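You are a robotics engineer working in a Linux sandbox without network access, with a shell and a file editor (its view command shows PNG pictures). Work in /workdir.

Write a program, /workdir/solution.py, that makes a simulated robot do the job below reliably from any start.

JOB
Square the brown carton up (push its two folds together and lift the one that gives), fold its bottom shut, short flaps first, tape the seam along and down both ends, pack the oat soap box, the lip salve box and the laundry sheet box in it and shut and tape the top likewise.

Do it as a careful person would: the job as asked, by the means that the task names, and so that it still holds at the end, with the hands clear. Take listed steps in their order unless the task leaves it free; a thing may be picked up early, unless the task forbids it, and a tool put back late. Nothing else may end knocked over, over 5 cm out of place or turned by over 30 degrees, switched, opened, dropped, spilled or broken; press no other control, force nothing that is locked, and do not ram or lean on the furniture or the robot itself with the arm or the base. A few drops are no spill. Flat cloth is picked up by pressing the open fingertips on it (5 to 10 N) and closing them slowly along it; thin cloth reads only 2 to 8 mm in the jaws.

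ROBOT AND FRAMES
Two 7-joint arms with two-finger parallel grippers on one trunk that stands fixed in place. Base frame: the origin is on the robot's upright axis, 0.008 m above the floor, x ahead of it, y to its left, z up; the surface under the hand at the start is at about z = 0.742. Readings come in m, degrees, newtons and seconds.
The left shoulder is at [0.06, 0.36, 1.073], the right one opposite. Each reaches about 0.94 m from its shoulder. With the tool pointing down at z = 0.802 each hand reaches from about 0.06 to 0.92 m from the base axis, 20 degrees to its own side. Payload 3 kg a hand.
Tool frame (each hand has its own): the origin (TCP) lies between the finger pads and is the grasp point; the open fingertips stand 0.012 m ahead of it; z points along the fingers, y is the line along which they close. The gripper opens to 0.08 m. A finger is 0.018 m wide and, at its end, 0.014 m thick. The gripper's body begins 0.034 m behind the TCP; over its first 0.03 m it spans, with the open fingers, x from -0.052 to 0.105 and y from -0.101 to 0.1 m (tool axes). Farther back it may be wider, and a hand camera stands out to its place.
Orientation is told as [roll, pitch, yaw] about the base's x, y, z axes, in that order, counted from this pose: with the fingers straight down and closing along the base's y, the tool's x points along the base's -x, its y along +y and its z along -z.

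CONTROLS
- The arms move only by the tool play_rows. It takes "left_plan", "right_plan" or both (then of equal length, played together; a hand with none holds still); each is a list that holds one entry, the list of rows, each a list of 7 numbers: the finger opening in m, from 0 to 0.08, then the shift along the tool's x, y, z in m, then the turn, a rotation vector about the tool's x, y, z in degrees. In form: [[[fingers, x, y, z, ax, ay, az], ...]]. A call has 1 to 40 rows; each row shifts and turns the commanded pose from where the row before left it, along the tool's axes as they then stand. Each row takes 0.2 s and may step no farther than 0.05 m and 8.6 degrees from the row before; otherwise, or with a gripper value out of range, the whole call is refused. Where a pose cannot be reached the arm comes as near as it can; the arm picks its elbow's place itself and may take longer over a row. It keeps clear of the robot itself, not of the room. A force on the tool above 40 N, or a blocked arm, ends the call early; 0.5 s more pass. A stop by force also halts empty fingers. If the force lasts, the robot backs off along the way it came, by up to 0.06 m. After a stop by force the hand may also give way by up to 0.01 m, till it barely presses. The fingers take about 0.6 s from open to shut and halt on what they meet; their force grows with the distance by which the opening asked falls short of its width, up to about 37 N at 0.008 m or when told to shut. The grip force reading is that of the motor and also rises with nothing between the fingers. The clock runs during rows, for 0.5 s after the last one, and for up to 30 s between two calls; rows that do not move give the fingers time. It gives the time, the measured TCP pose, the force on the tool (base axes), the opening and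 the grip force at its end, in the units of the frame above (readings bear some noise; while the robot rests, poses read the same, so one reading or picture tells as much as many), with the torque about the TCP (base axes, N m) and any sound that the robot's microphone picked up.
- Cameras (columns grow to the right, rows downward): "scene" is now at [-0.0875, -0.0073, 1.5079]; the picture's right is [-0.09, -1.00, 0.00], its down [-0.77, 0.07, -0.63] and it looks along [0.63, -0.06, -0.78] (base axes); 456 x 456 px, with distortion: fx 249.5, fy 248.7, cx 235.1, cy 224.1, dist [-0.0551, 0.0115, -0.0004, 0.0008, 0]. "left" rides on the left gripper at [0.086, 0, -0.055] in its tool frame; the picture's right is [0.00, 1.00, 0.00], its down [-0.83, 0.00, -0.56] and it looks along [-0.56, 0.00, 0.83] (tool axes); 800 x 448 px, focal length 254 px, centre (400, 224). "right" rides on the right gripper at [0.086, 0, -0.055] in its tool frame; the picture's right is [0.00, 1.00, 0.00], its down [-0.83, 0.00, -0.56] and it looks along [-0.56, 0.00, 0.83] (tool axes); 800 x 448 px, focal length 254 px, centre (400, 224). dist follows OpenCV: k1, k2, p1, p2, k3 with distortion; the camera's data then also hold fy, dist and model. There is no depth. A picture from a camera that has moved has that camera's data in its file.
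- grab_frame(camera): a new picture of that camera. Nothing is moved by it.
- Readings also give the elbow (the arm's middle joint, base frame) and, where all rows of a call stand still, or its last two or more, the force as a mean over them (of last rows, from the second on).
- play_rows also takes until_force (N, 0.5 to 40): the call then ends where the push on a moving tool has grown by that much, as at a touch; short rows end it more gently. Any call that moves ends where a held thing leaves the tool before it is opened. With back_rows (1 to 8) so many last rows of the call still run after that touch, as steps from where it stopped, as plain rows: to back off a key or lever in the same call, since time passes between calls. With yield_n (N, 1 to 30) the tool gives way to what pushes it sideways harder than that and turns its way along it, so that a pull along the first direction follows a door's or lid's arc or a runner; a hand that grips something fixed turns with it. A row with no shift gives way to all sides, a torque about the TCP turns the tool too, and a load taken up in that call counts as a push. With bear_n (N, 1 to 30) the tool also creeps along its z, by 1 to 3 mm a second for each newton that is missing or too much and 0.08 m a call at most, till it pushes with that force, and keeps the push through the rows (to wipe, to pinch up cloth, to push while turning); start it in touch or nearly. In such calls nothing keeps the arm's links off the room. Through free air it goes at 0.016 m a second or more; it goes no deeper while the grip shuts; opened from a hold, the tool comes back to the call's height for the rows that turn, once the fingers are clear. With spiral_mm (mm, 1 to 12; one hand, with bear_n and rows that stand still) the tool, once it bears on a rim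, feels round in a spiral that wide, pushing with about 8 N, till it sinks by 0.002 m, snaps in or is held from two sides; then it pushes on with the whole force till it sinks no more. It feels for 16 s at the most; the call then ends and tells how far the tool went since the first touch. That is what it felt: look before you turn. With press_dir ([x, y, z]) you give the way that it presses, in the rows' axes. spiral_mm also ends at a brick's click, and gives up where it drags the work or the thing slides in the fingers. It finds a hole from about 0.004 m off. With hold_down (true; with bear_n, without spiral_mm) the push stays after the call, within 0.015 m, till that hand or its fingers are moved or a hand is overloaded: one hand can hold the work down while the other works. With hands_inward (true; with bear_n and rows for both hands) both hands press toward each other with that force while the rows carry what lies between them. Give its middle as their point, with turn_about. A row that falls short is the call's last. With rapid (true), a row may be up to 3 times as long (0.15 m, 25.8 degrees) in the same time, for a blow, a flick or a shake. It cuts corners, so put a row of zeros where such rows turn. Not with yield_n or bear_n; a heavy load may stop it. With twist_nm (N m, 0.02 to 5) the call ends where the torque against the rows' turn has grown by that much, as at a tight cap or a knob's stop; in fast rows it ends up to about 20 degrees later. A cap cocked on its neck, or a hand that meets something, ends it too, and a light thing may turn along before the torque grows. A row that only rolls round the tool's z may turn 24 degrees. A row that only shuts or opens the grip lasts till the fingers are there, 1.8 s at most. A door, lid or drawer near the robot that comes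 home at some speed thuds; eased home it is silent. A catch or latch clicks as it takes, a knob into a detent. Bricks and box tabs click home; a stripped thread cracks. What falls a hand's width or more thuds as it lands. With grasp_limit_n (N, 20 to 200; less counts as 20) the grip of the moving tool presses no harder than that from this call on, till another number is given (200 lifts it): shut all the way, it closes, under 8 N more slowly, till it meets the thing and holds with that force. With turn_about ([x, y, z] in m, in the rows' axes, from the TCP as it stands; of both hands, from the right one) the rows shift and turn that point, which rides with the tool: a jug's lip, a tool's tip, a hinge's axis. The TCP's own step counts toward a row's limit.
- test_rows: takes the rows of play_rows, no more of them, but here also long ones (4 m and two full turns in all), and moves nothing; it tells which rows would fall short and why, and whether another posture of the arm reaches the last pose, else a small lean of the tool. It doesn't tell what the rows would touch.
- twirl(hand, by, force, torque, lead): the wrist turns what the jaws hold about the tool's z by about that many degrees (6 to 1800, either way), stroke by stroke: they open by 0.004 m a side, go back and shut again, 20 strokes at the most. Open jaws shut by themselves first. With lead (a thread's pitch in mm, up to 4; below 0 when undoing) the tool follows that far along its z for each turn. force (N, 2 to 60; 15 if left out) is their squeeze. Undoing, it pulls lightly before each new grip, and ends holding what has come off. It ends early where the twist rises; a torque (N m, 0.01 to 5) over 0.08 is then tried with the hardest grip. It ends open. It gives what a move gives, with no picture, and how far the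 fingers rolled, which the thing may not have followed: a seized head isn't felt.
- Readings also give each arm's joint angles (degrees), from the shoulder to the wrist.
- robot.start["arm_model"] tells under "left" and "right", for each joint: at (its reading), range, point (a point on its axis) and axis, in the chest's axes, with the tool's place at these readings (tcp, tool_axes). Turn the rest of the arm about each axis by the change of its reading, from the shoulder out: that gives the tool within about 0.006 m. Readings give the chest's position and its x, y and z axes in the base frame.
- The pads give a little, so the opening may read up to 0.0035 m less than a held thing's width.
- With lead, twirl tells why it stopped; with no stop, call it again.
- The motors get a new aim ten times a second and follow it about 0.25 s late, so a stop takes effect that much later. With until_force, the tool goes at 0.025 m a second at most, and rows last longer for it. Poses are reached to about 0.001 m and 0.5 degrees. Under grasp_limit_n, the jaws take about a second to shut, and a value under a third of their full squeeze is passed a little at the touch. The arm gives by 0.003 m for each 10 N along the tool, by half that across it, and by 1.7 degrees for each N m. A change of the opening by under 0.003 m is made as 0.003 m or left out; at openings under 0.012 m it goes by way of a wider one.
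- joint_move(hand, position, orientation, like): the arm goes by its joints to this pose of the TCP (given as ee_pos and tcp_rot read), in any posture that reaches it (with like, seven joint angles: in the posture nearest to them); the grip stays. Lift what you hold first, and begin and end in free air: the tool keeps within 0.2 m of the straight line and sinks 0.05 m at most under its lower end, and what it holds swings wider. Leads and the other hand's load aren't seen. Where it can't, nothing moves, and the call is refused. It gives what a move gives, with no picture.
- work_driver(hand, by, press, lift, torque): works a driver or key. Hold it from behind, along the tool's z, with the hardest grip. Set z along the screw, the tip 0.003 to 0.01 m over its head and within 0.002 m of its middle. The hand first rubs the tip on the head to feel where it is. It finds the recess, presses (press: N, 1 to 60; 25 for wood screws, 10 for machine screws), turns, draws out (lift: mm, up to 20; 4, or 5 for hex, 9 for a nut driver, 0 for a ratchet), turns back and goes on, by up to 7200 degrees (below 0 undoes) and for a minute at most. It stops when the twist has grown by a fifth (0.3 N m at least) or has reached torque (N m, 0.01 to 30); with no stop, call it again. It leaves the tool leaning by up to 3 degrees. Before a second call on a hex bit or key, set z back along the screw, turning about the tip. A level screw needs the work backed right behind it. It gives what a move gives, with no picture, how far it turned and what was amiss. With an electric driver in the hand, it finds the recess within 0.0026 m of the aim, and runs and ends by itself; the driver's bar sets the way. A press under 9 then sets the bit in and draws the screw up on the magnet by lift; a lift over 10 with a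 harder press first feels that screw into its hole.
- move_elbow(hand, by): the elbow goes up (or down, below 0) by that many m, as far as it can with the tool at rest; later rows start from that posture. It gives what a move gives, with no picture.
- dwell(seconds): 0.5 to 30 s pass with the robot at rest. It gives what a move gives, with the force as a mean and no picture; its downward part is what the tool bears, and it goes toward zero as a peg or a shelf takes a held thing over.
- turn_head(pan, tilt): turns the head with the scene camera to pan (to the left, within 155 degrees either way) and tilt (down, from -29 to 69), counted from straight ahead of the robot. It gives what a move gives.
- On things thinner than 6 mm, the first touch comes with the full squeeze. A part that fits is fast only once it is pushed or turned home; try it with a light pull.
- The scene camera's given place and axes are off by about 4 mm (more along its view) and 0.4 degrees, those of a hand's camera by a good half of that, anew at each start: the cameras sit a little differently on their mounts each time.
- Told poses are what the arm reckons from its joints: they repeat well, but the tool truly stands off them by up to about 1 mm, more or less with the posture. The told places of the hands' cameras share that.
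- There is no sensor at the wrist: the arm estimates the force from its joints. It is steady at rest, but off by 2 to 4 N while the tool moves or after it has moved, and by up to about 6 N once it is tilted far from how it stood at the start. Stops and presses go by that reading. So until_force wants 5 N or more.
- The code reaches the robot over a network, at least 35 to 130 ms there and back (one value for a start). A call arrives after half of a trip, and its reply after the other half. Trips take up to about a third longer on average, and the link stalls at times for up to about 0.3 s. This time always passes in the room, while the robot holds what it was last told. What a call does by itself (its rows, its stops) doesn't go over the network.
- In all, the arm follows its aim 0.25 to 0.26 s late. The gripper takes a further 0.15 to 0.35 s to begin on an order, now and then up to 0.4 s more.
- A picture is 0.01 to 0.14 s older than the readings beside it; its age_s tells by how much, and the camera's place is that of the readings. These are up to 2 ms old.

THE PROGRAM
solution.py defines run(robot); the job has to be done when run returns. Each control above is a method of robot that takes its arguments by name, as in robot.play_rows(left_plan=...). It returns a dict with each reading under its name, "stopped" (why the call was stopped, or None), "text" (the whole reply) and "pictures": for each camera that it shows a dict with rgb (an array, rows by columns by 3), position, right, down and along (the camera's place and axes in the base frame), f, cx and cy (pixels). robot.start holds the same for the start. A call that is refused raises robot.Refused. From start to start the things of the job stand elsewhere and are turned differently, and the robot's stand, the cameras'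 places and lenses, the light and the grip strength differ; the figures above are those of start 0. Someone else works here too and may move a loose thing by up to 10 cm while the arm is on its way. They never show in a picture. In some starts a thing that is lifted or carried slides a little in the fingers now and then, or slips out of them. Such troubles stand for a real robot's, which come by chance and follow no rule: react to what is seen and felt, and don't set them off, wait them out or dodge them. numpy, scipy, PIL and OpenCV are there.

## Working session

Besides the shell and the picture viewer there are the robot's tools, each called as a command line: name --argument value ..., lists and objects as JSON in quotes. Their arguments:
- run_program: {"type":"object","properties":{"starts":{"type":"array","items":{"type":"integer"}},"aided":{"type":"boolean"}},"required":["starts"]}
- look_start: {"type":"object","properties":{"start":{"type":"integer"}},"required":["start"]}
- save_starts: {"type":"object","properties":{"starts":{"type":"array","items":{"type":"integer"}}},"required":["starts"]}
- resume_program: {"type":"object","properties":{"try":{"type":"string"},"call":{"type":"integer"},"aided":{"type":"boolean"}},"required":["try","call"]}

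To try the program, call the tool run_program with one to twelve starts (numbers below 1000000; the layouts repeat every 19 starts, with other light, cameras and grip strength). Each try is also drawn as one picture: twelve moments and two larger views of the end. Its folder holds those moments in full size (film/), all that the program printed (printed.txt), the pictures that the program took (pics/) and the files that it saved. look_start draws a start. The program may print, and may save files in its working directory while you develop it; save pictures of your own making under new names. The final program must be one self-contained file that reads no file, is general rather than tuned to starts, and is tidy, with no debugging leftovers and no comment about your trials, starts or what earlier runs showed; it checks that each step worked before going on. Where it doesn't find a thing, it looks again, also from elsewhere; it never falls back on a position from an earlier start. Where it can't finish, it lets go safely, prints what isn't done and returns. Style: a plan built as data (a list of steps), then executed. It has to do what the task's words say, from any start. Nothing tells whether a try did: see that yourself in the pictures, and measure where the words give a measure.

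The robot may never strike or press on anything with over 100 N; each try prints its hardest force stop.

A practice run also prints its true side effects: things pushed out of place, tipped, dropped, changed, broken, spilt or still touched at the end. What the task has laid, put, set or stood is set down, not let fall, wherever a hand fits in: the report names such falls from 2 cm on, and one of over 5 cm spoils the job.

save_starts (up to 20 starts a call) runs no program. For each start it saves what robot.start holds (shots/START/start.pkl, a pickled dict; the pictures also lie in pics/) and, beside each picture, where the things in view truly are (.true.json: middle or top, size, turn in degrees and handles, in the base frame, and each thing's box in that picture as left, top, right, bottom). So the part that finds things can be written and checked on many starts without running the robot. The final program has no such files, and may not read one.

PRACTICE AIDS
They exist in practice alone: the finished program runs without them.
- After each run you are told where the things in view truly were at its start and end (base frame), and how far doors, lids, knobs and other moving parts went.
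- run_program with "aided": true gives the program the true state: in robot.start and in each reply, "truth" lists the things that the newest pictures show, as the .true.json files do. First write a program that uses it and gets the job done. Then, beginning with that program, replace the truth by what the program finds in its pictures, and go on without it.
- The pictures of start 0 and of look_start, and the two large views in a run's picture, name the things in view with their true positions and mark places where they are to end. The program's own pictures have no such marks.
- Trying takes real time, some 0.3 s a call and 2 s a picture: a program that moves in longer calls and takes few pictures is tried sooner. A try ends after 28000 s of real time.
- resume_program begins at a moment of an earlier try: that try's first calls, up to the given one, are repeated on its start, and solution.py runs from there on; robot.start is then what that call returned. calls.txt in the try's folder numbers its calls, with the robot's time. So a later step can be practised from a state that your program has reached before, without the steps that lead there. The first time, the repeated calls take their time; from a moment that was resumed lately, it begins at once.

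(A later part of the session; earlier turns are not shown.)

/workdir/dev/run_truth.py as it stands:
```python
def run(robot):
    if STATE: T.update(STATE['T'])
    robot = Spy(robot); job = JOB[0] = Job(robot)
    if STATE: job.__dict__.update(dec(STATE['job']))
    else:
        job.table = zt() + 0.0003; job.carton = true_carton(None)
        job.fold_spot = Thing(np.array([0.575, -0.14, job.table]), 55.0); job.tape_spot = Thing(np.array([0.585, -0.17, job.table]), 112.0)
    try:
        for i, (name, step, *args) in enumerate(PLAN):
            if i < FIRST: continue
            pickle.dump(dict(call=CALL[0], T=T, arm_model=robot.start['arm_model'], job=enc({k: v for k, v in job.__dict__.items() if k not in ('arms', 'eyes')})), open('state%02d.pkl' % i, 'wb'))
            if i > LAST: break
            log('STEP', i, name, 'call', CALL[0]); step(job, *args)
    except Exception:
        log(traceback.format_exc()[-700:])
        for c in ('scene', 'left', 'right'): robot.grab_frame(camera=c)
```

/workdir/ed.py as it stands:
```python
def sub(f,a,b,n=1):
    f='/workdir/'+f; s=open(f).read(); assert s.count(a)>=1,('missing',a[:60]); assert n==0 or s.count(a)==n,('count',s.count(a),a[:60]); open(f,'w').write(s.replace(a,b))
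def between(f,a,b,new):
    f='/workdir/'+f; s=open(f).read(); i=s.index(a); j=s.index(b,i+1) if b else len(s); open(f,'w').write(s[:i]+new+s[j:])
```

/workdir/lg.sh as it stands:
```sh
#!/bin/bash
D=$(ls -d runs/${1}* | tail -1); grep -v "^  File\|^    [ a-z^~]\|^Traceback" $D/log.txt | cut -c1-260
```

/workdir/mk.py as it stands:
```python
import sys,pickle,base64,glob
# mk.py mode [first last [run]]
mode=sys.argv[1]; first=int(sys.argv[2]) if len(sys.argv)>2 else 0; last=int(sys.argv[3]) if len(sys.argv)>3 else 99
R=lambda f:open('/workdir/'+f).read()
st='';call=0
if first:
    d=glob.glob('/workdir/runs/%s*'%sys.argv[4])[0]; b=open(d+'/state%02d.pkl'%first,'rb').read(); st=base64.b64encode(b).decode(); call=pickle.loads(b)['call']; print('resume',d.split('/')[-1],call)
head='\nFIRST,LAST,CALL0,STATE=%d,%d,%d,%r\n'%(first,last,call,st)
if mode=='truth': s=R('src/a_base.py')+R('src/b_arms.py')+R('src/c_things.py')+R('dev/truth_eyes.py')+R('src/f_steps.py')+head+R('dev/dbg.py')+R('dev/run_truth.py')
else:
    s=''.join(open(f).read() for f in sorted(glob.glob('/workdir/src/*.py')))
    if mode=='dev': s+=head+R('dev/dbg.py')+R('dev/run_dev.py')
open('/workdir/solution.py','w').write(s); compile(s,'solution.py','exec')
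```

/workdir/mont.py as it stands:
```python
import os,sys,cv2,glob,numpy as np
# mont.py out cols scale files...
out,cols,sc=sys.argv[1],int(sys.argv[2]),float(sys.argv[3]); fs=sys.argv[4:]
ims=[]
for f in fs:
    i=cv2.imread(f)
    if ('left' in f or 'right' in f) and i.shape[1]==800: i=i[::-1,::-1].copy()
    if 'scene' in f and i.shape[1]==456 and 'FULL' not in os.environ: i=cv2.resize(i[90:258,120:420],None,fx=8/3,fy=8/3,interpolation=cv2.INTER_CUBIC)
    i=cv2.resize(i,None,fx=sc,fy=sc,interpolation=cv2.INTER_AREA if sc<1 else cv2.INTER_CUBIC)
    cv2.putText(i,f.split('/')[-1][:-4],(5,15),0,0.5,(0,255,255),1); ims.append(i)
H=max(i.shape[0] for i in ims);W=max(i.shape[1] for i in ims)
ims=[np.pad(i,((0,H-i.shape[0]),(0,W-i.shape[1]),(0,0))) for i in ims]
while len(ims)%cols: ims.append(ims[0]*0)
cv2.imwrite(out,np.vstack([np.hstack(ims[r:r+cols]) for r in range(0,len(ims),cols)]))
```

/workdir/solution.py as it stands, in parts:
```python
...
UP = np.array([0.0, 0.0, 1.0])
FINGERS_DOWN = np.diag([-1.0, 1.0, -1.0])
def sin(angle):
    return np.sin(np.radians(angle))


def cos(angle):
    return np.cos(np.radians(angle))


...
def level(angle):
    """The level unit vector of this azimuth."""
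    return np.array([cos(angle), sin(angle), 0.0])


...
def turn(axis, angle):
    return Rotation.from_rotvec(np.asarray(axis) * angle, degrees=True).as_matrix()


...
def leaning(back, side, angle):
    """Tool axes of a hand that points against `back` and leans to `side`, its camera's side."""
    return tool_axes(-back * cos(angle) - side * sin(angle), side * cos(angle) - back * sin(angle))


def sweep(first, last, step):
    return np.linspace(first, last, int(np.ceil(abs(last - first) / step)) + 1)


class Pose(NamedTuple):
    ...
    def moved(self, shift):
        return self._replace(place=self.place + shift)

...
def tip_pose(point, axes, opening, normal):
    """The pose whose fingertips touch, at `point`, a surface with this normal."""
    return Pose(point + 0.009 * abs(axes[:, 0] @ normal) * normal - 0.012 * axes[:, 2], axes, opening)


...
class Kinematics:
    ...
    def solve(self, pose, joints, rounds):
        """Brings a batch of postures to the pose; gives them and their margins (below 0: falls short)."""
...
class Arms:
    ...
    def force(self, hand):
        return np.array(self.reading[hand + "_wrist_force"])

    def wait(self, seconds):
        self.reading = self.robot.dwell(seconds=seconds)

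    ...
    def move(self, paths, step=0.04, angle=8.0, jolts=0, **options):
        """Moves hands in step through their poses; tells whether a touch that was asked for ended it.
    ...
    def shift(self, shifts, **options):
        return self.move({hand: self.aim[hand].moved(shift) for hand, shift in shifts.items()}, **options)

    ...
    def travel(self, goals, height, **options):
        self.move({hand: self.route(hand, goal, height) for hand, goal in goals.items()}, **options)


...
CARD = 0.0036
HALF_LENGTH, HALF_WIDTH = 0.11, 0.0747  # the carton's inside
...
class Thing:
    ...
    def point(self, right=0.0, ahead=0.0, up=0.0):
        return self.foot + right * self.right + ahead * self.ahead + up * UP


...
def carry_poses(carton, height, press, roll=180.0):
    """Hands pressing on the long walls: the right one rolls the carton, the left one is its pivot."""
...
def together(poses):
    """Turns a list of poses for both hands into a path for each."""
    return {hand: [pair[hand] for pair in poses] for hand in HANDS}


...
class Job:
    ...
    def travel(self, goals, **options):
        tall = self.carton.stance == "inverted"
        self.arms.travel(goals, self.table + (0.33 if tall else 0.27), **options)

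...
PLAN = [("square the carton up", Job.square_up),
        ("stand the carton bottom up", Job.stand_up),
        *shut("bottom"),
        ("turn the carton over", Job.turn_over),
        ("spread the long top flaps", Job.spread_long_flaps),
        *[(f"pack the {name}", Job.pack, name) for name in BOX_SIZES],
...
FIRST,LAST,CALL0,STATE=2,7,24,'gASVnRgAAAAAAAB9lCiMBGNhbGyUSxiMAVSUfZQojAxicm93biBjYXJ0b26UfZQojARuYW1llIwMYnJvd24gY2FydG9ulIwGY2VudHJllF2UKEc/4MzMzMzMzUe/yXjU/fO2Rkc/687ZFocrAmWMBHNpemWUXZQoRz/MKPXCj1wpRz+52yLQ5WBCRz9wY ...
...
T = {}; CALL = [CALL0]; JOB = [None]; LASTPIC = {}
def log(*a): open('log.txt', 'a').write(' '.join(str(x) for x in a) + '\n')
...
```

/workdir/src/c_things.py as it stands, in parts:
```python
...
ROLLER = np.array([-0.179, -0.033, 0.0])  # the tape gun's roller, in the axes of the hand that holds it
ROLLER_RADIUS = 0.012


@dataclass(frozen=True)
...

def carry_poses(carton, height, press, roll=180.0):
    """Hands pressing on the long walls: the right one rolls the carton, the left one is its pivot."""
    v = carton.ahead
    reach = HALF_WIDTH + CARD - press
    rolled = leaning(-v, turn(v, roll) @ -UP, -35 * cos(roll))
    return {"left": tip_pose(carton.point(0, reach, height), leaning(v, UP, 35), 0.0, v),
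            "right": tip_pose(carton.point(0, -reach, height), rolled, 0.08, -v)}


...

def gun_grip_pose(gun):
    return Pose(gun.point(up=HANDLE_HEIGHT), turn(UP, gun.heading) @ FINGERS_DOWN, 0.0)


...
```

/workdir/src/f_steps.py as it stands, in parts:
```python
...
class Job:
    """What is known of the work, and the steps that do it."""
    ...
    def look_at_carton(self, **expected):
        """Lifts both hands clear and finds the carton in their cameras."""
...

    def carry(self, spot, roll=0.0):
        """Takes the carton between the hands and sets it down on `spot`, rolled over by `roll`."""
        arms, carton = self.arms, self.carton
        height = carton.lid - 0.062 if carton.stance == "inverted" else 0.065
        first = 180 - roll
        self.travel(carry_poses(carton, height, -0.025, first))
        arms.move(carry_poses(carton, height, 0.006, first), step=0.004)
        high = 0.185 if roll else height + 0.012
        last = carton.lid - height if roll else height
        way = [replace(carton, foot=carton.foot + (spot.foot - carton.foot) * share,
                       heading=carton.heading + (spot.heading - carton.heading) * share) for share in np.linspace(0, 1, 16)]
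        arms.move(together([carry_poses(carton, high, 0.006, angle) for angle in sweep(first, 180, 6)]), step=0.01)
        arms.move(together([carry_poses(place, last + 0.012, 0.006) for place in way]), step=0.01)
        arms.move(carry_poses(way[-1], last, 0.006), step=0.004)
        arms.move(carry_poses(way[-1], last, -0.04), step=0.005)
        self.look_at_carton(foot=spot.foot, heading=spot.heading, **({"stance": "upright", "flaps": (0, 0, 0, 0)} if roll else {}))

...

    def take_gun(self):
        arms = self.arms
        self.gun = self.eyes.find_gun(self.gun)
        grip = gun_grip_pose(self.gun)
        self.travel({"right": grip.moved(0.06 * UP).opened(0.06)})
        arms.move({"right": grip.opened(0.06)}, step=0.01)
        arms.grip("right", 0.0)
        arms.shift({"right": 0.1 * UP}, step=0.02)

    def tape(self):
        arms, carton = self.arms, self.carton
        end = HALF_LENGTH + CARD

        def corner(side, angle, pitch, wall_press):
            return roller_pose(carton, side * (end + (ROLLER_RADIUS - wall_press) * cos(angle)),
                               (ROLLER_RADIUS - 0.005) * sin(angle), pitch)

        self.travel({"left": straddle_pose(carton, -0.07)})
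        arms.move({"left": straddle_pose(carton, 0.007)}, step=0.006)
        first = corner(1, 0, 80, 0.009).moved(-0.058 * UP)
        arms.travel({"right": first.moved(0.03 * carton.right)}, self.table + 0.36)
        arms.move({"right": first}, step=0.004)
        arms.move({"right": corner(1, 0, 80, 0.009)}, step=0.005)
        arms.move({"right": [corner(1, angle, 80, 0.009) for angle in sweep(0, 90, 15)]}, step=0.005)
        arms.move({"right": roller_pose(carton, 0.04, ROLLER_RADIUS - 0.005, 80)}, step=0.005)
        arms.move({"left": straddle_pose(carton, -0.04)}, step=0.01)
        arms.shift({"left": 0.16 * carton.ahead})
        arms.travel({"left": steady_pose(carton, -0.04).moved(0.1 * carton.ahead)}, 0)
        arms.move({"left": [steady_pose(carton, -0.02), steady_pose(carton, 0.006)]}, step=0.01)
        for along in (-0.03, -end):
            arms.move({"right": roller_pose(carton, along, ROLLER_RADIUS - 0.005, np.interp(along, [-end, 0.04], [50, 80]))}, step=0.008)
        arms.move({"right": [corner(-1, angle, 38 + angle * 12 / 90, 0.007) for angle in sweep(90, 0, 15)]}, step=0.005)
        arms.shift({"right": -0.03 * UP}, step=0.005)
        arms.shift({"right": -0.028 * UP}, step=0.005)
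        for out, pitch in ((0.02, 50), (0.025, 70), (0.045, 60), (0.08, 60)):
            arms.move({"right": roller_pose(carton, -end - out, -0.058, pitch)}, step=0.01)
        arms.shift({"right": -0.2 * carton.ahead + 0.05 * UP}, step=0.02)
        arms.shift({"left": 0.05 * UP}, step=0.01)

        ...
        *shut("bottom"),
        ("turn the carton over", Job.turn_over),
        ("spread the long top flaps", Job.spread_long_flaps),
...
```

```bash
cd /workdir && ./lg.sh
```

```text
STEP 2 fold the bottom short flaps call 24
 25 t77 | l 410,-27,945 F 2,2,2 w80.0 q -51,-12,105,148,28,3,86 | r 732,-248,945 F -0,-1,-0 w80.0 q 5,46,-2,66,18,90,-55
 26 t82 | l 465,-65,891 F 5,-2,5 w80.0 q -87,-26,135,127,34,26,78 | r 678,-210,891 F -3,1,3 w80.0 q 14,32,-3,100,12,58,-51
 27 t98
 28 t100 | l 471,-69,920 F 2,-1,-1 w80.0 q -86,-22,138,133,42,6,72 | r 671,-206,921 F -1,1,0 w80.0 q 10,36,-2,88,20,78,-55
 29 t106 | l 517,-44,1218 F 2,1,-0 w80.0 q -21,11,68,93,-9,77,-12 | r 534,-240,1218 F -0,0,-2 w80.0 q 12,-16,0,115,6,77,-59
   SEEN (574,-139,742) 55.4 inv c90.4 f89,83,0,0 guess (571,-138,742) 55.2 inv c90.0 f88,88,0,0
 32 t111 | l 467,-66,947 F 1,2,1 w80.0 q -78,-18,129,135,34,8,79 | r 683,-214,949 F -1,0,1 w80.0 q 10,36,-3,84,20,83,-55
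 33 t116 | l 465,-66,890 F 4,-2,6 w80.0 q -86,-27,135,126,35,27,79 | r 683,-214,888 F -2,2,4 w80.0 q 15,33,-5,98,14,58,-53
 34 t132
 35 t134 | l 473,-71,920 F 2,0,-0 w80.0 q -86,-22,138,132,41,6,72 | r 674,-208,920 F -1,0,-2 w80.0 q 10,36,-2,87,20,78,-55
 36 t140 | l 519,-45,1218 F 1,-2,-0 w80.0 q -22,13,70,92,-10,77,-11 | r 536,-241,1218 F 0,0,-2 w80.0 q 11,-15,1,114,6,77,-60
   SEEN (574,-138,742) 55.7 inv c89.5 f89,90,0,0 guess (574,-139,742) 55.4 inv c90.0 f88,88,0,0
STEP 3 fold the bottom long flaps call 38
 39 t144 | l 648,-29,1017 F 2,-0,0 w70.0 q -17,54,66,81,-25,71,-79 | r 499,-249,1017 F -2,1,-0 w70.0 q 18,-18,-6,152,28,32,-66
 40 t149 | l 595,-108,938 F 6,7,12 w70.0 q -6,55,60,86,-33,61,-69 | r 554,-169,938 F -6,-6,8 w70.0 q 19,4,2,139,23,24,-55
 41 t155 | l 595,-108,938 F 6,7,11 w70.0 q -6,55,60,86,-33,61,-69 | r 555,-169,937 F -5,-6,7 w70.0 q 19,4,2,139,23,24,-55
 42 t157 | l 604,-92,971 F 1,-0,-1 w70.0 q -8,52,61,85,-32,65,-70 | r 542,-185,971 F 1,1,-3 w70.0 q 19,-2,0,141,18,30,-52
 43 t161 | l 519,-44,1220 F 1,0,1 w80.0 q -20,11,66,92,-8,77,-13 | r 536,-241,1219 F -0,1,-2 w80.0 q 16,-15,-3,115,5,77,-59
   SEEN (572,-139,742) 55.6 inv c89.5 f89,90,50,48 guess (574,-138,742) 55.7 inv c89.5 f89,90,55,55
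STEP 4 turn the bottom seam toward the taping arm call 45
 46 t169 | l 639,-42,868 F -0,1,-1 w0.0 q -6,60,42,80,20,64,66 | r 507,-238,866 F -3,1,0 w80.0 q 8,8,-2,150,115,43,24
 47 t171 | l 626,-61,867 F 10,11,0 w0.0 q -5,59,42,82,21,61,67 | r 522,-216,866 F -10,-10,-1 w80.0 q 10,10,0,146,117,41,26
 48 t172 | l 627,-61,878 F 8,12,-1 w0.0 q -5,58,42,82,22,61,67 | r 522,-216,877 F -9,-10,-2 w80.0 q 10,8,0,147,116,40,27
 49 t176 | l 550,-85,878 F -2,13,-0 w0.0 q -21,75,78,119,50,-30,60 | r 621,-258,880 F 3,-12,-1 w80.0 q 2,34,-6,105,52,80,36
 50 t177 | l 551,-85,867 F -4,14,0 w0.0 q -21,75,76,119,46,-29,64 | r 622,-258,868 F 3,-11,2 w80.0 q 2,35,-6,104,52,80,35
 51 t180 | l 534,-47,867 F 1,-0,-1 w0.0 q -28,74,76,128,40,-30,68 | r 637,-294,868 F -2,2,0 w80.0 q -1,38,-7,99,50,84,35
 52 t186 | l 531,-75,1218 F 1,-1,1 w79.8 q -15,26,74,84,-25,82,-2 | r 547,-272,1219 F -2,0,-3 w80.0 q 7,-14,1,114,7,77,-64
   SEEN (538,-190,742) 112.1 inv c87.4 f89,90,50,48 guess (585,-170,742) 112.0 inv c89.5 f89,90,50,48
STEP 5 take the tape gun call 54
 56 t191 | r 718,-596,832 F -1,0,-2 w60.0 q -10,44,-12,90,12,46,-29
 57 t193 | r 718,-595,772 F -2,2,-1 w60.0 q -11,51,-11,89,12,42,-29
 58 t195 | r 718,-595,772 F -1,0,0 w22.0 q -10,51,-11,89,12,42,-29
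 59 t196 | r 717,-595,871 F 0,0,-6 w22.0 q -9,40,-12,91,10,50,-27
STEP 6 tape the bottom seam along and down both ends call 59
 60 t201 | l 467,-218,1008 F 3,1,4 w59.8 q 18,47,61,85,-66,81,-69
 61 t204 | l 468,-219,935 F 1,2,14 w58.8 q 19,52,58,87,-70,76,-65 | r 717,-595,871 F -0,0,-6 w22.0 q -10,40,-12,91,10,50,-28
 62 t210 | l 467,-219,935 F 5,0,12 w58.8 q 19,52,58,87,-70,76,-65 | r 676,-133,1046 F -4,-0,-1 w22.0 q -4,41,7,85,74,104,42
 63 t212 | l 466,-219,935 F 2,1,12 w58.8 q 19,52,58,88,-70,76,-65 | r 649,-144,1048 F 3,3,-2 w22.0 q -5,36,7,93,73,104,38
 64 t215 | l 467,-219,935 F 2,-0,13 w58.8 q 19,52,58,87,-70,76,-65 | r 648,-146,1106 F -0,1,-2 w22.1 q -6,31,7,93,74,106,44 heard: rip, rip
 65 t217 | l 467,-219,935 F 3,-0,13 w58.8 q 19,52,58,87,-70,76,-65 | r 645,-146,1112 F -1,1,-3 w22.0 q -6,30,7,93,74,106,44
 66 t221 | l 467,-218,935 F 3,0,13 w59.0 q 19,52,58,87,-70,76,-65 | r 576,-174,1114 F -0,1,5 w22.0 q -9,19,6,109,72,108,39 heard: rip, rip
 67 t222 | l 467,-217,977 F 3,0,1 w59.8 q 18,48,59,86,-67,78,-67
 68 t224 | l 408,-69,976 F 1,1,1 w59.8 q -17,28,79,124,-61,64,-62
 69 t228 | l 476,-40,976 F 0,-1,1 w79.8 q -38,32,78,132,-46,25,4
 70 t232 | l 514,-134,935 F 1,1,14 w79.4 q -10,42,58,113,-52,27,10
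 71 t235 | l 514,-134,935 F 1,1,14 w79.4 q -10,42,58,113,-52,27,10 | r 471,-216,1108 F -1,2,4 w22.0 q -13,4,4,129,67,112,17 heard: rip, rip
 72 t239 | l 514,-134,935 F 2,1,14 w79.4 q -10,42,58,113,-52,27,10 | r 349,-266,1088 F -3,1,5 w21.9 q -18,-10,-2,149,56,116,-8 heard: rip, rip
 73 t242 | l 514,-134,935 F 2,1,13 w79.4 q -10,42,58,113,-52,27,10 | r 315,-280,1060 F -8,-0,6 w21.9 q -18,-10,-5,153,50,114,-24
 74 t244 | l 516,-133,935 F 3,2,12 w79.5 q -10,42,58,113,-52,27,10 | r 316,-280,1028 F -6,-0,-1 w21.9 q -18,-5,-4,153,50,111,-27 heard: rip
 75 t246 | l 516,-133,935 F 3,2,12 w79.5 q -10,42,58,113,-52,27,10 | r 316,-280,1000 F -5,1,-1 w21.9 q -18,0,-4,153,49,108,-31
 76 t247 | l 516,-133,935 F 3,2,12 w79.5 q -10,42,58,113,-52,27,10 | r 332,-274,1022 F -3,-0,-4 w22.0 q -17,-2,-3,151,52,110,-17
 77 t249 | l 516,-133,935 F 3,2,11 w79.5 q -10,42,58,113,-52,27,10 | r 380,-253,1045 F -12,-3,4 w22.0 q -14,0,-1,144,57,111,10 heard: snap
 78 t251 | l 516,-133,935 F 3,1,11 w79.5 q -10,42,58,113,-52,27,10 | r 335,-272,1035 F -3,0,-3 w22.0 q -17,-4,-4,151,52,111,-5
 79 t252 | l 516,-133,935 F 3,2,12 w79.5 q -10,42,58,113,-52,27,10 | r 303,-285,1035 F -0,2,-4 w22.0 q -19,-7,-6,155,48,112,-6
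 80 t255 | l 516,-133,935 F 2,2,12 w79.5 q -10,42,58,113,-52,27,10 | r 378,-471,1086 F -3,2,-3 w22.0 q -27,12,-14,121,37,132,-7
 81 t256 | l 514,-133,980 F -0,1,1 w79.8 q -14,40,65,113,-47,32,7
STEP 7 put the tape gun back call 81
 82 t262 | r 718,-595,802 F -2,-0,-6 w22.0 q -12,47,-9,90,9,44,-27
 83 t265 | r 718,-595,772 F -1,-1,-3 w22.0 q -13,50,-8,89,10,41,-27
 84 t266 | r 718,-595,772 F -0,-0,-2 w60.0 q -13,50,-8,89,10,41,-27
 85 t271 | l 484,-96,1218 F 2,0,1 w79.8 q -20,26,83,89,-26,81,3 | r 501,-292,1218 F 0,1,-2 w80.0 q 4,-23,2,122,7,78,-66
   SEEN (540,-187,742) 112.7 inv c87.5 f90,90,90,90 guess (538,-190,742) 112.1 inv c87.4 f90,90,90,90
```

```bash
cd /workdir && cat > pic.sh <<'E'
#!/bin/bash
# pic.sh run lastN cols scale
D=$(ls -d runs/${1}* | tail -1); rm -f m.png; python3 mont.py m.png ${3:-2} ${4:-1} $(ls $D/pics/*.png | tail -${2:-2})
E
chmod +x pic.sh; ./pic.sh 024 4 2 0.85
cat > dev/x1.py <<'E'
def exp(job):
    arms,c=job.arms,job.carton
    def st(tag):
        job.eyes.robot.grab_frame(camera='scene'); t=T['brown carton']; log(tag,t['centre'],t['yaw'],t['tilt'],T['brown carton back wall']['centre'],T['brown carton left wall']['centre'],T['brown carton left wall']['now'])
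    h=c.lid-0.062
    job.travel(carry_poses(c,h,-0.025)); st('before')
    arms.move(carry_poses(c,h,0.006),step=0.004); st('squeezed')
    arms.move(carry_poses(c,h+0.012,0.006),step=0.004); st('lifted')
    arms.wait(5); st('waited')
    for a in (10,20,30):
        arms.move(together([carry_poses(replace(c,heading=c.heading+b),h+0.012,0.006) for b in sweep(a-10,a,3)])); st(a)
PLAN[FIRST]=('x',exp)
E
python3 mk.py truth 4 4 024; cat dev/x1.py >> solution.py
```

```text
resume 024_start0 45
```

View /workdir/m.png

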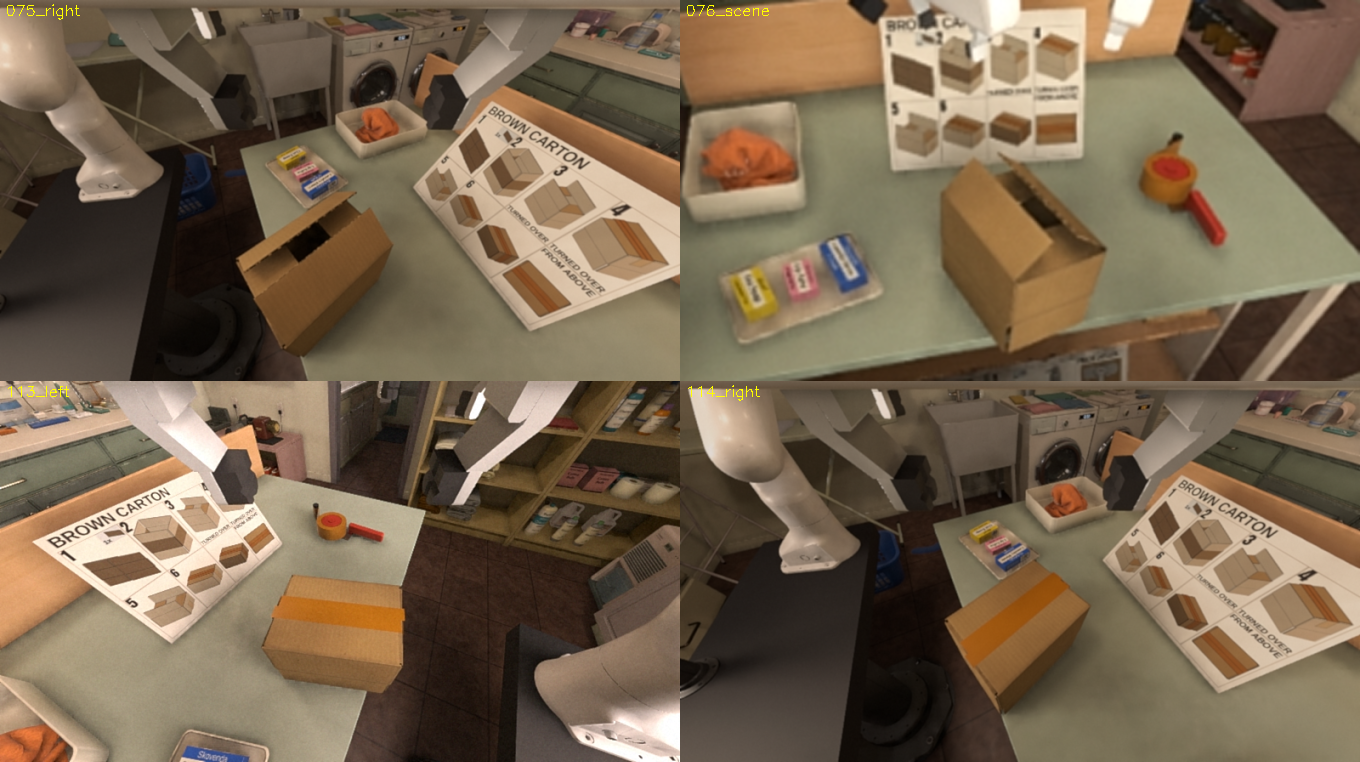

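resume_program --try "024_start0" --call 45 --aided true

```text
start 0: the program ran to its end; ended at 183 s after 14 calls; force stops 0; side effects: care carton is still touched; care carton back is still touched; picture: runs/025_start0/film.png
truly, at the start (base frame, m): brown carton middle [0.635, -0.165, 0.744], turned -86.0 degrees; oat soap box middle [0.562, 0.257, 0.762], turned -156.0 degrees; brown carton inside top [0.59, -0.168, 0.821], turned -86.0 degrees; lip salve box middle [0.592, 0.178, 0.757], turned -165.0 degrees; laundry sheet box middle [0.619, 0.103, 0.761], turned -158.0 degrees; brown carton back wall middle [0.646, -0.314, 0.753], turned to 178.0 degrees (shut 90.0, open 0.0); brown carton back bottom flap middle [0.558, -0.321, 0.753], turned to 0.0 degrees (shut 90.0, open 0.0); toiletries tray middle [0.59, 0.182, 0.747], turned -160.0 degrees; brown carton back top flap middle [0.735, -0.307, 0.753], turned to 0.0 degrees (shut 90.0, open 0.0); brown carton left wall middle [0.632, -0.13, 0.751], turned to 2.0 degrees (shut 90.0, open 0.0); brown carton front bottom flap middle [0.546, -0.171, 0.744], turned to 0.0 degrees (shut 90.0, open 0.0); brown carton left bottom flap middle [0.548, -0.136, 0.751], turned to 0.0 degrees (shut 90.0, open 0.0); brown carton front top flap middle [0.724, -0.158, 0.744], turned to 0.0 degrees (shut 90.0, open 0.0); brown carton left top flap middle [0.717, -0.123, 0.751], turned to 0.0 degrees (shut 90.0, open 0.0); carton leaflet middle [1.0, -0.207, 0.875], turned -89.0 degrees; red tape gun middle [0.753, -0.576, 0.771], turned 2.0 degrees
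truly, at the end (base frame, m): brown carton middle [0.561, -0.216, 0.869], turned -5.0 degrees; oat soap box middle [0.562, 0.257, 0.762], turned -156.0 degrees; brown carton inside top [0.567, -0.139, 0.913], turned -5.0 degrees; lip salve box middle [0.592, 0.178, 0.757], turned -165.0 degrees; laundry sheet box middle [0.619, 0.103, 0.761], turned -158.0 degrees; brown carton back wall middle [0.58, -0.063, 0.869], turned to 92.6 degrees (shut 90.0, open 0.0); brown carton front bottom flap middle [0.563, -0.187, 0.944], turned to 50.2 degrees (shut 90.0, open 0.0); brown carton back bottom flap middle [0.577, -0.092, 0.945], turned to 48.4 degrees (shut 90.0, open 0.0); brown carton back top flap middle [0.579, -0.064, 0.78], turned to 0.7 degrees (shut 90.0, open 0.0); brown carton front top flap middle [0.561, -0.215, 0.78], turned to 0.9 degrees (shut 90.0, open 0.0); brown carton right bottom flap middle [0.644, -0.144, 0.916], turned to 89.8 degrees (shut 90.0, open 0.0); brown carton left bottom flap middle [0.497, -0.135, 0.916], turned to 88.7 degrees (shut 90.0, open 0.0); brown carton right wall middle [0.682, -0.148, 0.869], turned to 87.4 degrees (shut 90.0, open 0.0); brown carton left wall middle [0.459, -0.13, 0.869], turned to 87.4 degrees (shut 90.0, open 0.0); brown carton right top flap middle [0.682, -0.149, 0.784], turned to 0.0 degrees (shut 90.0, open 0.0); brown carton left top flap middle [0.459, -0.13, 0.784], turned to -0.0 degrees (shut 90.0, open 0.0)
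truly, parts that move: brown carton back wall turns from 90 (shut) to 0 (open) degrees: 178 at the start, 90.4 to 178 on the way, 92.6 at the end; brown carton back bottom flap turns from 90 (shut) to 0 (open) degrees: 0 at the start, 0 to 84.9 on the way, 48.4 at the end; brown carton back top flap turns from 90 (shut) to 0 (open) degrees: 0 at the start, 0 to 1.1 on the way, 0.7 at the end; brown carton left wall turns from 90 (shut) to 0 (open) degrees: 2 at the start, 2 to 89.6 on the way, 87.4 at the end; brown carton front bottom flap turns from 90 (shut) to 0 (open) degrees: 0 at the start, 0 to 87.8 on the way, 50.2 at the end; brown carton left bottom flap turns from 90 (shut) to 0 (open) degrees: 0 at the start, 0 to 146.2 on the way, 88.7 at the end; brown carton front top flap turns from 90 (shut) to 0 (open) degrees: 0 at the start, 0 to 0.9 on the way, 0.9 at the end; brown carton left top flap turns from 90 (shut) to 0 (open) degrees: 0 at the start, 0 to 0 on the way, -0 at the end
```

```bash
cd /workdir && ./lg.sh | sed 's/ q [-0-9,]*//g'
```

```text
STEP 4 x call 45
 46 t169 | l 638,-42,866 F 0,2,-1 w0.0 | r 507,-238,867 F -3,1,0 w80.0
before [0.529, -0.202, 0.869] -34.0 90 [0.616, -0.076, 0.869] [0.48, -0.076, 0.869] 89.5
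 48 t171 | l 626,-62,866 F 8,10,-1 w0.0 | r 522,-217,866 F -10,-10,-1 w80.0
squeezed [0.528, -0.201, 0.869] -34.0 90 [0.62, -0.078, 0.869] [0.482, -0.076, 0.869] 87.4
 50 t173 | l 625,-61,877 F 7,10,-1 w0.0 | r 522,-217,878 F -10,-8,-2 w80.0
lifted [0.528, -0.201, 0.869] -35.0 90 [0.62, -0.078, 0.869] [0.482, -0.076, 0.869] 87.4
 52 t178 | l 626,-61,878 F 7,10,-1 w0.0 | r 522,-217,878 F -10,-8,-2 w80.0
waited [0.528, -0.201, 0.869] -35.0 90 [0.62, -0.078, 0.869] [0.482, -0.076, 0.869] 87.4
 54 t180 | l 612,-54,878 F 7,11,-1 w0.0 | r 536,-225,878 F -8,-9,-1 w80.0
10 [0.536, -0.207, 0.869] -25.0 90 [0.606, -0.07, 0.869] [0.47, -0.092, 0.869] 87.4
 56 t182 | l 597,-49,878 F 4,10,-2 w0.0 | r 551,-230,878 F -7,-9,-1 w80.0
20 [0.548, -0.212, 0.869] -15.0 90 [0.593, -0.065, 0.869] [0.462, -0.11, 0.869] 87.4
 58 t183 | l 580,-46,877 F 3,12,-2 w0.0 | r 567,-233,878 F -4,-12,-0 w80.0
30 [0.561, -0.216, 0.869] -5.0 90 [0.58, -0.063, 0.869] [0.459, -0.13, 0.869] 87.4
```

```bash
cd /workdir && cat > dev/x1.py <<'E'
def exp(job):
    arms,c=job.arms,job.carton
    P=np.array([0.62,-0.42,job.table])
    job.travel({'right':tip_pose(P+0.05*UP,FINGERS_DOWN,0.06,UP)})
    for lean,roll,w in ((0,0,0.06),(10,0,0.06),(20,0,0.06),(-10,0,0.06),(-18,0,0.06),(-25,0,0.06),(-35,0,0.06),(-15,0,0),(-15,6,0),(0,6,0)):
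        R=turn(level(0),roll)@leaning(UP,level(180),lean)
        p=tip_pose(P,R,w,UP).moved(UP*(w/2+0.014)*sin(roll))
        arms.move({'right':p.moved(0.008*UP)}); arms.move({'right':p.moved(-0.004*UP)},step=0.003)
        arms.shift({'right':0.012*level(90)},step=0.003); a=arms.force('right'); arms.shift({'right':-0.024*level(90)},step=0.003); b=arms.force('right')
        log('RES',lean,roll,w,a,b,'mu %.2f'%((b[1]-a[1])/(a[2]+b[2])))
        arms.shift({'right':0.012*UP})
PLAN[FIRST]=('x',exp)
E
python3 mk.py truth 4 4 024; cat dev/x1.py >> solution.py
```

```text
resume 024_start0 45
```

resume_program --try "024_start0" --call 45 --aided true

```text
start 0: the program ran to its end; ended at 234 s after 51 calls; force stops 0; side effects: none; picture: runs/026_start0/film.png
truly, at the start (base frame, m): brown carton middle [0.635, -0.165, 0.744], turned -86.0 degrees; oat soap box middle [0.562, 0.257, 0.762], turned -156.0 degrees; brown carton inside top [0.59, -0.168, 0.821], turned -86.0 degrees; lip salve box middle [0.592, 0.178, 0.757], turned -165.0 degrees; laundry sheet box middle [0.619, 0.103, 0.761], turned -158.0 degrees; brown carton back wall middle [0.646, -0.314, 0.753], turned to 178.0 degrees (shut 90.0, open 0.0); brown carton back bottom flap middle [0.558, -0.321, 0.753], turned to 0.0 degrees (shut 90.0, open 0.0); toiletries tray middle [0.59, 0.182, 0.747], turned -160.0 degrees; brown carton back top flap middle [0.735, -0.307, 0.753], turned to 0.0 degrees (shut 90.0, open 0.0); brown carton left wall middle [0.632, -0.13, 0.751], turned to 2.0 degrees (shut 90.0, open 0.0); brown carton front bottom flap middle [0.546, -0.171, 0.744], turned to 0.0 degrees (shut 90.0, open 0.0); brown carton left bottom flap middle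 [0.548, -0.136, 0.751], turned to 0.0 degrees (shut 90.0, open 0.0); brown carton front top flap middle [0.724, -0.158, 0.744], turned to 0.0 degrees (shut 90.0, open 0.0); brown carton left top flap middle [0.717, -0.123, 0.751], turned to 0.0 degrees (shut 90.0, open 0.0); carton leaflet middle [1.0, -0.207, 0.875], turned -89.0 degrees; red tape gun middle [0.753, -0.576, 0.771], turned 2.0 degrees
truly, at the end (base frame, m): brown carton middle [0.529, -0.202, 0.869], turned -34.0 degrees; oat soap box middle [0.562, 0.257, 0.762], turned -156.0 degrees; brown carton inside top [0.572, -0.139, 0.913], turned -34.0 degrees; lip salve box middle [0.592, 0.178, 0.757], turned -165.0 degrees; laundry sheet box middle [0.619, 0.103, 0.761], turned -158.0 degrees; red tape gun middle [0.753, -0.576, 0.771], turned 2.0 degrees; brown carton right top flap middle [0.665, -0.202, 0.784], turned to 0.0 degrees (shut 90.0, open 0.0); brown carton front top flap middle [0.529, -0.202, 0.78], turned to 0.9 degrees (shut 90.0, open 0.0); brown carton right wall middle [0.665, -0.202, 0.869], turned to 89.5 degrees (shut 90.0, open 0.0); brown carton back bottom flap middle [0.6, -0.1, 0.945], turned to 48.4 degrees (shut 90.0, open 0.0); brown carton right bottom flap middle [0.634, -0.181, 0.916], turned to 89.9 degrees (shut 90.0, open 0.0); brown carton front bottom flap middle [0.545, -0.178, 0.944], turned to 50.3 degrees (shut 90.0, open 0.0); brown carton left bottom flap middle [0.512, -0.098, 0.916], turned to 88.7 degrees (shut 90.0, open 0.0); brown carton left wall middle [0.48, -0.076, 0.869], turned to 89.5 degrees (shut 90.0, open 0.0); brown carton back top flap middle [0.616, -0.076, 0.78], turned to 0.7 degrees (shut 90.0, open 0.0); brown carton back wall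 middle [0.616, -0.076, 0.869], turned to 90.5 degrees (shut 90.0, open 0.0)
truly, parts that move: brown carton back wall turns from 90 (shut) to 0 (open) degrees: 178 at the start, 90.5 to 178 on the way, 90.5 at the end; brown carton back bottom flap turns from 90 (shut) to 0 (open) degrees: 0 at the start, 0 to 48.4 on the way, 48.4 at the end; brown carton back top flap turns from 90 (shut) to 0 (open) degrees: 0 at the start, 0 to 0.7 on the way, 0.7 at the end; brown carton left wall turns from 90 (shut) to 0 (open) degrees: 2 at the start, 2 to 89.5 on the way, 89.5 at the end; brown carton front bottom flap turns from 90 (shut) to 0 (open) degrees: 0 at the start, 0 to 50.3 on the way, 50.3 at the end; brown carton left bottom flap turns from 90 (shut) to 0 (open) degrees: 0 at the start, 0 to 88.7 on the way, 88.7 at the end; brown carton front top flap turns from 90 (shut) to 0 (open) degrees: 0 at the start, 0 to 0.9 on the way, 0.9 at the end; brown carton left top flap turns from 90 (shut) to 0 (open) degrees: 0 at the start, 0 to 0 on the way, -0 at the end
```

```bash
cd /workdir && ./lg.sh | grep "RES\|Trou\|stopped"
```

```text
RES 0 0 0.06 [-3.4 -2.8  8. ] [-1.2  2.9  7. ] mu 0.38
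RES 10 0 0.06 [-4.8 -7.2  6.1] [-0.8  2.8  7.3] mu 0.75
RES 20 0 0.06 [-5.  -8.6  7.9] [-0.8  5.8  4.4] mu 1.17
RES -10 0 0.06 [-3.3 -4.9  8.7] [-1.2  2.2  5.2] mu 0.51
RES -18 0 0.06 [-4.1 -8.3  9.2] [-0.9  4.5  7.9] mu 0.75
RES -25 0 0.06 [ -2.4 -11.1   9.6] [-1.8  6.   8.7] mu 0.93
RES -35 0 0.06 [ -0.9 -11.2   7.6] [0.6 7.2 8.9] mu 1.12
RES -15 0 0 [ -0.8 -10.1   6.9] [-1.   8.5  6.1] mu 1.43
RES -15 6 0 [ -4.3 -10.    8.4] [-1.8 11.7  8.6] mu 1.28
RES 0 6 0 [-2.7 -8.4  7.2] [-0.9 11.3  8.4] mu 1.26
```

```bash
cd /workdir && cat > dev/x1.py <<'E'
def exp(job):
    arms,c=job.arms,job.carton
    def st(*tag):
        job.eyes.robot.grab_frame(camera='scene'); t=T['brown carton']; log('RES',*tag,t['centre'],t['yaw'],t['tilt'],T['brown carton back wall']['centre'],T['brown carton left wall']['centre'],arms.force('left'),arms.force('right'))
    def P(h,press,lean,w):
        v=c.ahead; r=HALF_WIDTH+CARD-press
        return {"left": tip_pose(c.point(0, r, h), leaning(v, UP, lean), w, v),"right": tip_pose(c.point(0, -r, h), leaning(-v, UP, lean), 0.08, -v)}
    job.travel(P(0.12,-0.025,35,0.08))
    for h,press,lean,w in ((0.12,0.006,35,0.08),(0.14,0.006,15,0.08),(0.14,0.006,3,0.08),(0.14,0.012,25,0.0),(0.068,0.004,35,0.08)):
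        arms.move(P(h,-0.012,lean,w),step=0.01,angle=4)
        arms.move(P(h,press,lean,w),step=0.004)
        arms.move(P(h+0.015,press,lean,w),step=0.008); st(h,press,lean,w)
        arms.wait(2); st('  later')
        arms.move([P(h,press,lean,w)][0],step=0.004); arms.move(P(h,-0.012,lean,w),step=0.004)
PLAN[FIRST]=('x',exp)
E
python3 mk.py truth 4 4 024; cat dev/x1.py >> solution.py
```

```text
resume 024_start0 45
```

resume_program --try "024_start0" --call 45 --aided true

```text
start 0: the program ran to its end; ended at 218 s after 41 calls; force stops 0; side effects: none; picture: runs/027_start0/film.png
truly, at the start (base frame, m): brown carton middle [0.635, -0.165, 0.744], turned -86.0 degrees; oat soap box middle [0.562, 0.257, 0.762], turned -156.0 degrees; brown carton inside top [0.59, -0.168, 0.821], turned -86.0 degrees; lip salve box middle [0.592, 0.178, 0.757], turned -165.0 degrees; laundry sheet box middle [0.619, 0.103, 0.761], turned -158.0 degrees; brown carton back wall middle [0.646, -0.314, 0.753], turned to 178.0 degrees (shut 90.0, open 0.0); brown carton back bottom flap middle [0.558, -0.321, 0.753], turned to 0.0 degrees (shut 90.0, open 0.0); toiletries tray middle [0.59, 0.182, 0.747], turned -160.0 degrees; brown carton back top flap middle [0.735, -0.307, 0.753], turned to 0.0 degrees (shut 90.0, open 0.0); brown carton left wall middle [0.632, -0.13, 0.751], turned to 2.0 degrees (shut 90.0, open 0.0); brown carton front bottom flap middle [0.546, -0.171, 0.744], turned to 0.0 degrees (shut 90.0, open 0.0); brown carton left bottom flap middle [0.548, -0.136, 0.751], turned to 0.0 degrees (shut 90.0, open 0.0); brown carton front top flap middle [0.724, -0.158, 0.744], turned to 0.0 degrees (shut 90.0, open 0.0);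 brown carton left top flap middle [0.717, -0.123, 0.751], turned to 0.0 degrees (shut 90.0, open 0.0); carton leaflet middle [1.0, -0.207, 0.875], turned -89.0 degrees; red tape gun middle [0.753, -0.576, 0.771], turned 2.0 degrees
truly, at the end (base frame, m): brown carton middle [0.527, -0.201, 0.869], turned -34.0 degrees; oat soap box middle [0.562, 0.257, 0.762], turned -156.0 degrees; brown carton inside top [0.57, -0.138, 0.913], turned -34.0 degrees; lip salve box middle [0.592, 0.178, 0.757], turned -165.0 degrees; laundry sheet box middle [0.619, 0.103, 0.761], turned -158.0 degrees; brown carton back top flap middle [0.618, -0.078, 0.78], turned to 0.8 degrees (shut 90.0, open 0.0); brown carton front top flap middle [0.527, -0.201, 0.78], turned to 0.3 degrees (shut 90.0, open 0.0); brown carton back wall middle [0.619, -0.078, 0.869], turned to 92.5 degrees (shut 90.0, open 0.0); brown carton front bottom flap middle [0.543, -0.177, 0.944], turned to 50.1 degrees (shut 90.0, open 0.0); brown carton back bottom flap middle [0.603, -0.101, 0.945], turned to 48.3 degrees (shut 90.0, open 0.0); brown carton left top flap middle [0.481, -0.076, 0.784], turned to -0.0 degrees (shut 90.0, open 0.0); brown carton right top flap middle [0.665, -0.203, 0.784], turned to 0.0 degrees (shut 90.0, open 0.0); brown carton left wall middle [0.481, -0.076, 0.869], turned to 87.5 degrees (shut 90.0, open 0.0); brown carton right wall middle [0.665, -0.203, 0.869], turned to 87.5 degrees (shut 90.0, open 0.0); brown carton right bottom flap middle [0.634, -0.18, 0.916], turned to 89.8 degrees (shut 90.0, open 0.0); brown carton left bottom flap middle [0.511, -0.099, 0.916], turned to 88.7 degrees (shut 90.0, open 0.0)
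truly, parts that move: brown carton back wall turns from 90 (shut) to 0 (open) degrees: 178 at the start, 90.5 to 178 on the way, 92.5 at the end; brown carton back bottom flap turns from 90 (shut) to 0 (open) degrees: 0 at the start, 0 to 48.4 on the way, 48.3 at the end; brown carton back top flap turns from 90 (shut) to 0 (open) degrees: 0 at the start, 0 to 1.1 on the way, 0.8 at the end; brown carton left wall turns from 90 (shut) to 0 (open) degrees: 2 at the start, 2 to 89.5 on the way, 87.5 at the end; brown carton front bottom flap turns from 90 (shut) to 0 (open) degrees: 0 at the start, 0 to 50.3 on the way, 50.1 at the end; brown carton left bottom flap turns from 90 (shut) to 0 (open) degrees: 0 at the start, 0 to 88.7 on the way, 88.7 at the end; brown carton front top flap turns from 90 (shut) to 0 (open) degrees: 0 at the start, 0 to 1 on the way, 0.3 at the end; brown carton left top flap turns from 90 (shut) to 0 (open) degrees: 0 at the start, 0 to 0 on the way, -0 at the end
```

```bash
cd /workdir && ./lg.sh | grep "RES\|Trou\|stopped"
```

```text
RES 0.12 0.006 35 0.08 [0.528, -0.201, 0.869] -34.0 90 [0.62, -0.078, 0.869] [0.482, -0.076, 0.869] [ 6.3  8.4 -0.6] [-9.2 -7.2 -1.5]
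RES   later [0.529, -0.201, 0.869] -34.0 90 [0.62, -0.078, 0.869] [0.482, -0.076, 0.869] [ 6.3  8.3 -0.6] [-9.2 -7.4 -1.7]
RES 0.14 0.006 15 0.08 [0.529, -0.201, 0.882] -34.0 89 [0.621, -0.078, 0.884] [0.482, -0.076, 0.883] [ 8.6  7.7 -1.6] [-9.  -7.7 -2.6]
RES   later [0.529, -0.201, 0.882] -34.0 89 [0.621, -0.078, 0.884] [0.482, -0.076, 0.883] [ 8.5  7.8 -1.4] [-9.  -7.8 -2.4]
RES 0.14 0.006 3 0.08 [0.529, -0.201, 0.883] -34.0 90 [0.621, -0.078, 0.883] [0.482, -0.076, 0.883] [ 8.6 10.8 -2. ] [-9.3 -9.7 -3.1]
RES   later [0.529, -0.201, 0.882] -34.0 90 [0.62, -0.078, 0.883] [0.482, -0.076, 0.883] [ 8.6 10.9 -1.9] [-9.6 -9.7 -3.3]
RES 0.14 0.012 25 0.0 [0.528, -0.199, 0.869] -35.0 90 [0.621, -0.076, 0.869] [0.482, -0.074, 0.869] [13.6 16.8 -0.5] [-14.7 -16.   -2.2]
RES   later [0.528, -0.199, 0.869] -35.0 90 [0.621, -0.076, 0.869] [0.482, -0.074, 0.869] [13.5 16.7 -0.4] [-14.7 -16.   -2.2]
RES 0.068 0.004 35 0.08 [0.527, -0.201, 0.882] -34.0 90 [0.619, -0.078, 0.882] [0.481, -0.076, 0.882] [ 4.4  3.7 -1.8] [-5.9 -4.9 -1.9]
RES   later [0.527, -0.201, 0.882] -34.0 90 [0.619, -0.078, 0.882] [0.481, -0.076, 0.882] [ 4.3  3.8 -1.6] [-5.7 -4.8 -1.8]
```

```bash
cd /workdir && python3 - <<'E'
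from ed import *
between('src/c_things.py','def carry_poses','def gun_grip_pose','''def slide_poses(carton, press):
    """Fingertips on both long walls, to slide and turn the carton on the table."""
    return {hand: tip_pose(carton.point(up=carton.middle) + (HALF_WIDTH + CARD - press) * out,
                           leaning(UP, out, 38), 0.08, out)
            for hand, out in (("left", carton.ahead), ("right", -carton.ahead))}


def roll_poses(carton, height, press, roll):
    """Pads pressing on the long walls: the right hand rolls the carton, the left one is its pivot."""
    v = carton.ahead
    reach = HALF_WIDTH + CARD - press
    rolled = leaning(-v, turn(v, roll) @ -UP, -PAD_LEAN * cos(roll))
    return {"left": tip_pose(carton.point(0, reach, height - 0.007), leaning(v, UP, PAD_LEAN), 0.0, v),
            "right": tip_pose(carton.point(0, -reach, height), rolled, 0.08, -v)}


def straddle_pose(carton, depth):
    """Left hand with a finger on each long flap, near the end where the tape comes last."""
    return tip_pose(carton.point(-0.07, up=carton.lid - depth), leaning(UP, carton.right, -25), 0.06, UP)


def steady_pose(carton, depth, lean):
    """Left hand on the far flap's outer part, out of the gun's way."""
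    return tip_pose(carton.point(0, 0.058, carton.lid - depth), leaning(UP, carton.ahead, lean), 0.08, UP)


''')
sub('src/c_things.py','ROLLER_RADIUS = 0.012\n','ROLLER_RADIUS = 0.012\nPAD_LEAN = 14  # fingers that lean more than this meet the card with their slippery shells, not their pads\n')
between('src/f_steps.py','    def carry(','    def take_gun','''    def slide_to(self, spot):
        """Slides the carton between the hands, straight and turning in turns: both at once would let it drift."""
        arms, carton = self.arms, self.carton
        turned = replace(carton, heading=spot.heading)
        ways = np.array([carton.ahead, turned.ahead])
        before, after = np.linalg.solve(ways @ ways.T + 0.01 * np.eye(2), ways @ (spot.foot - carton.foot))
        pivot = carton.point(ahead=before)
        last = replace(turned, foot=pivot + after * turned.ahead)
        way = [replace(carton, foot=pivot, heading=heading) for heading in sweep(carton.heading, spot.heading, 4)]
        self.travel(slide_poses(carton, -0.025))
        arms.move(together([slide_poses(place, 0.001) for place in (carton, *way, last)]), step=0.006)
        arms.move(slide_poses(last, -0.025), step=0.006)
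        self.look_at_carton(foot=last.foot, heading=last.heading)

    def turn_for_taping(self):
        self.slide_to(self.tape_spot)

    def turn_back(self):
        self.slide_to(self.fold_spot)

    def turn_over(self):
        arms, carton = self.arms, self.carton
        last = 0.078
        first = carton.lid - last
        self.travel(roll_poses(carton, first, -0.025, 0))
        arms.move(roll_poses(carton, first, 0.007, 0), step=0.004)
        arms.move(together([roll_poses(carton, 0.18, 0.007, roll) for roll in sweep(0, 180, 6)]), step=0.01)
        arms.move(roll_poses(carton, last + 0.012, 0.007, 180), step=0.01)
        arms.move(roll_poses(carton, last, 0.007, 180), step=0.004)
        arms.move(roll_poses(carton, last, -0.03, 180), step=0.004)
        self.look_at_carton(stance="upright", flaps=(0, 0, 0, 0))

''')
sub('src/f_steps.py','''        ("turn the carton over"''','''        ("turn the carton back", Job.turn_back),
        ("turn the carton over"''')
sub('src/f_steps.py','steady_pose(carton, -0.04)','steady_pose(carton, -0.04, 28)')
sub('src/f_steps.py','[steady_pose(carton, -0.02), steady_pose(carton, 0.006)]','[steady_pose(carton, -0.02, 28), steady_pose(carton, 0.008, 28)]')
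sub('src/f_steps.py','straddle_pose(carton, 0.007)','straddle_pose(carton, 0.010)')
sub('src/f_steps.py','''        arms.move({"right": [corner(-1''','''        arms.move({"left": steady_pose(carton, 0.008, PAD_LEAN)}, angle=4)
        arms.move({"right": [corner(-1''')
sub('src/f_steps.py','((0.02, 50), (0.025, 70), (0.045, 60), (0.08, 60))','((0.02, 50), (0.026, 60), (0.028, 70), (0.045, 60), (0.08, 60))')
sub('dev/run_truth.py',"    try:\n        for i","    if 'tweak' in globals(): tweak(job)\n    try:\n        for i")
E
python3 mk.py truth 4 12 024; cat >> solution.py <<'E'
def tweak(job):
    job.fold_spot=replace(job.fold_spot,heading=62.0)
E
```

```text
resume 024_start0 45
```

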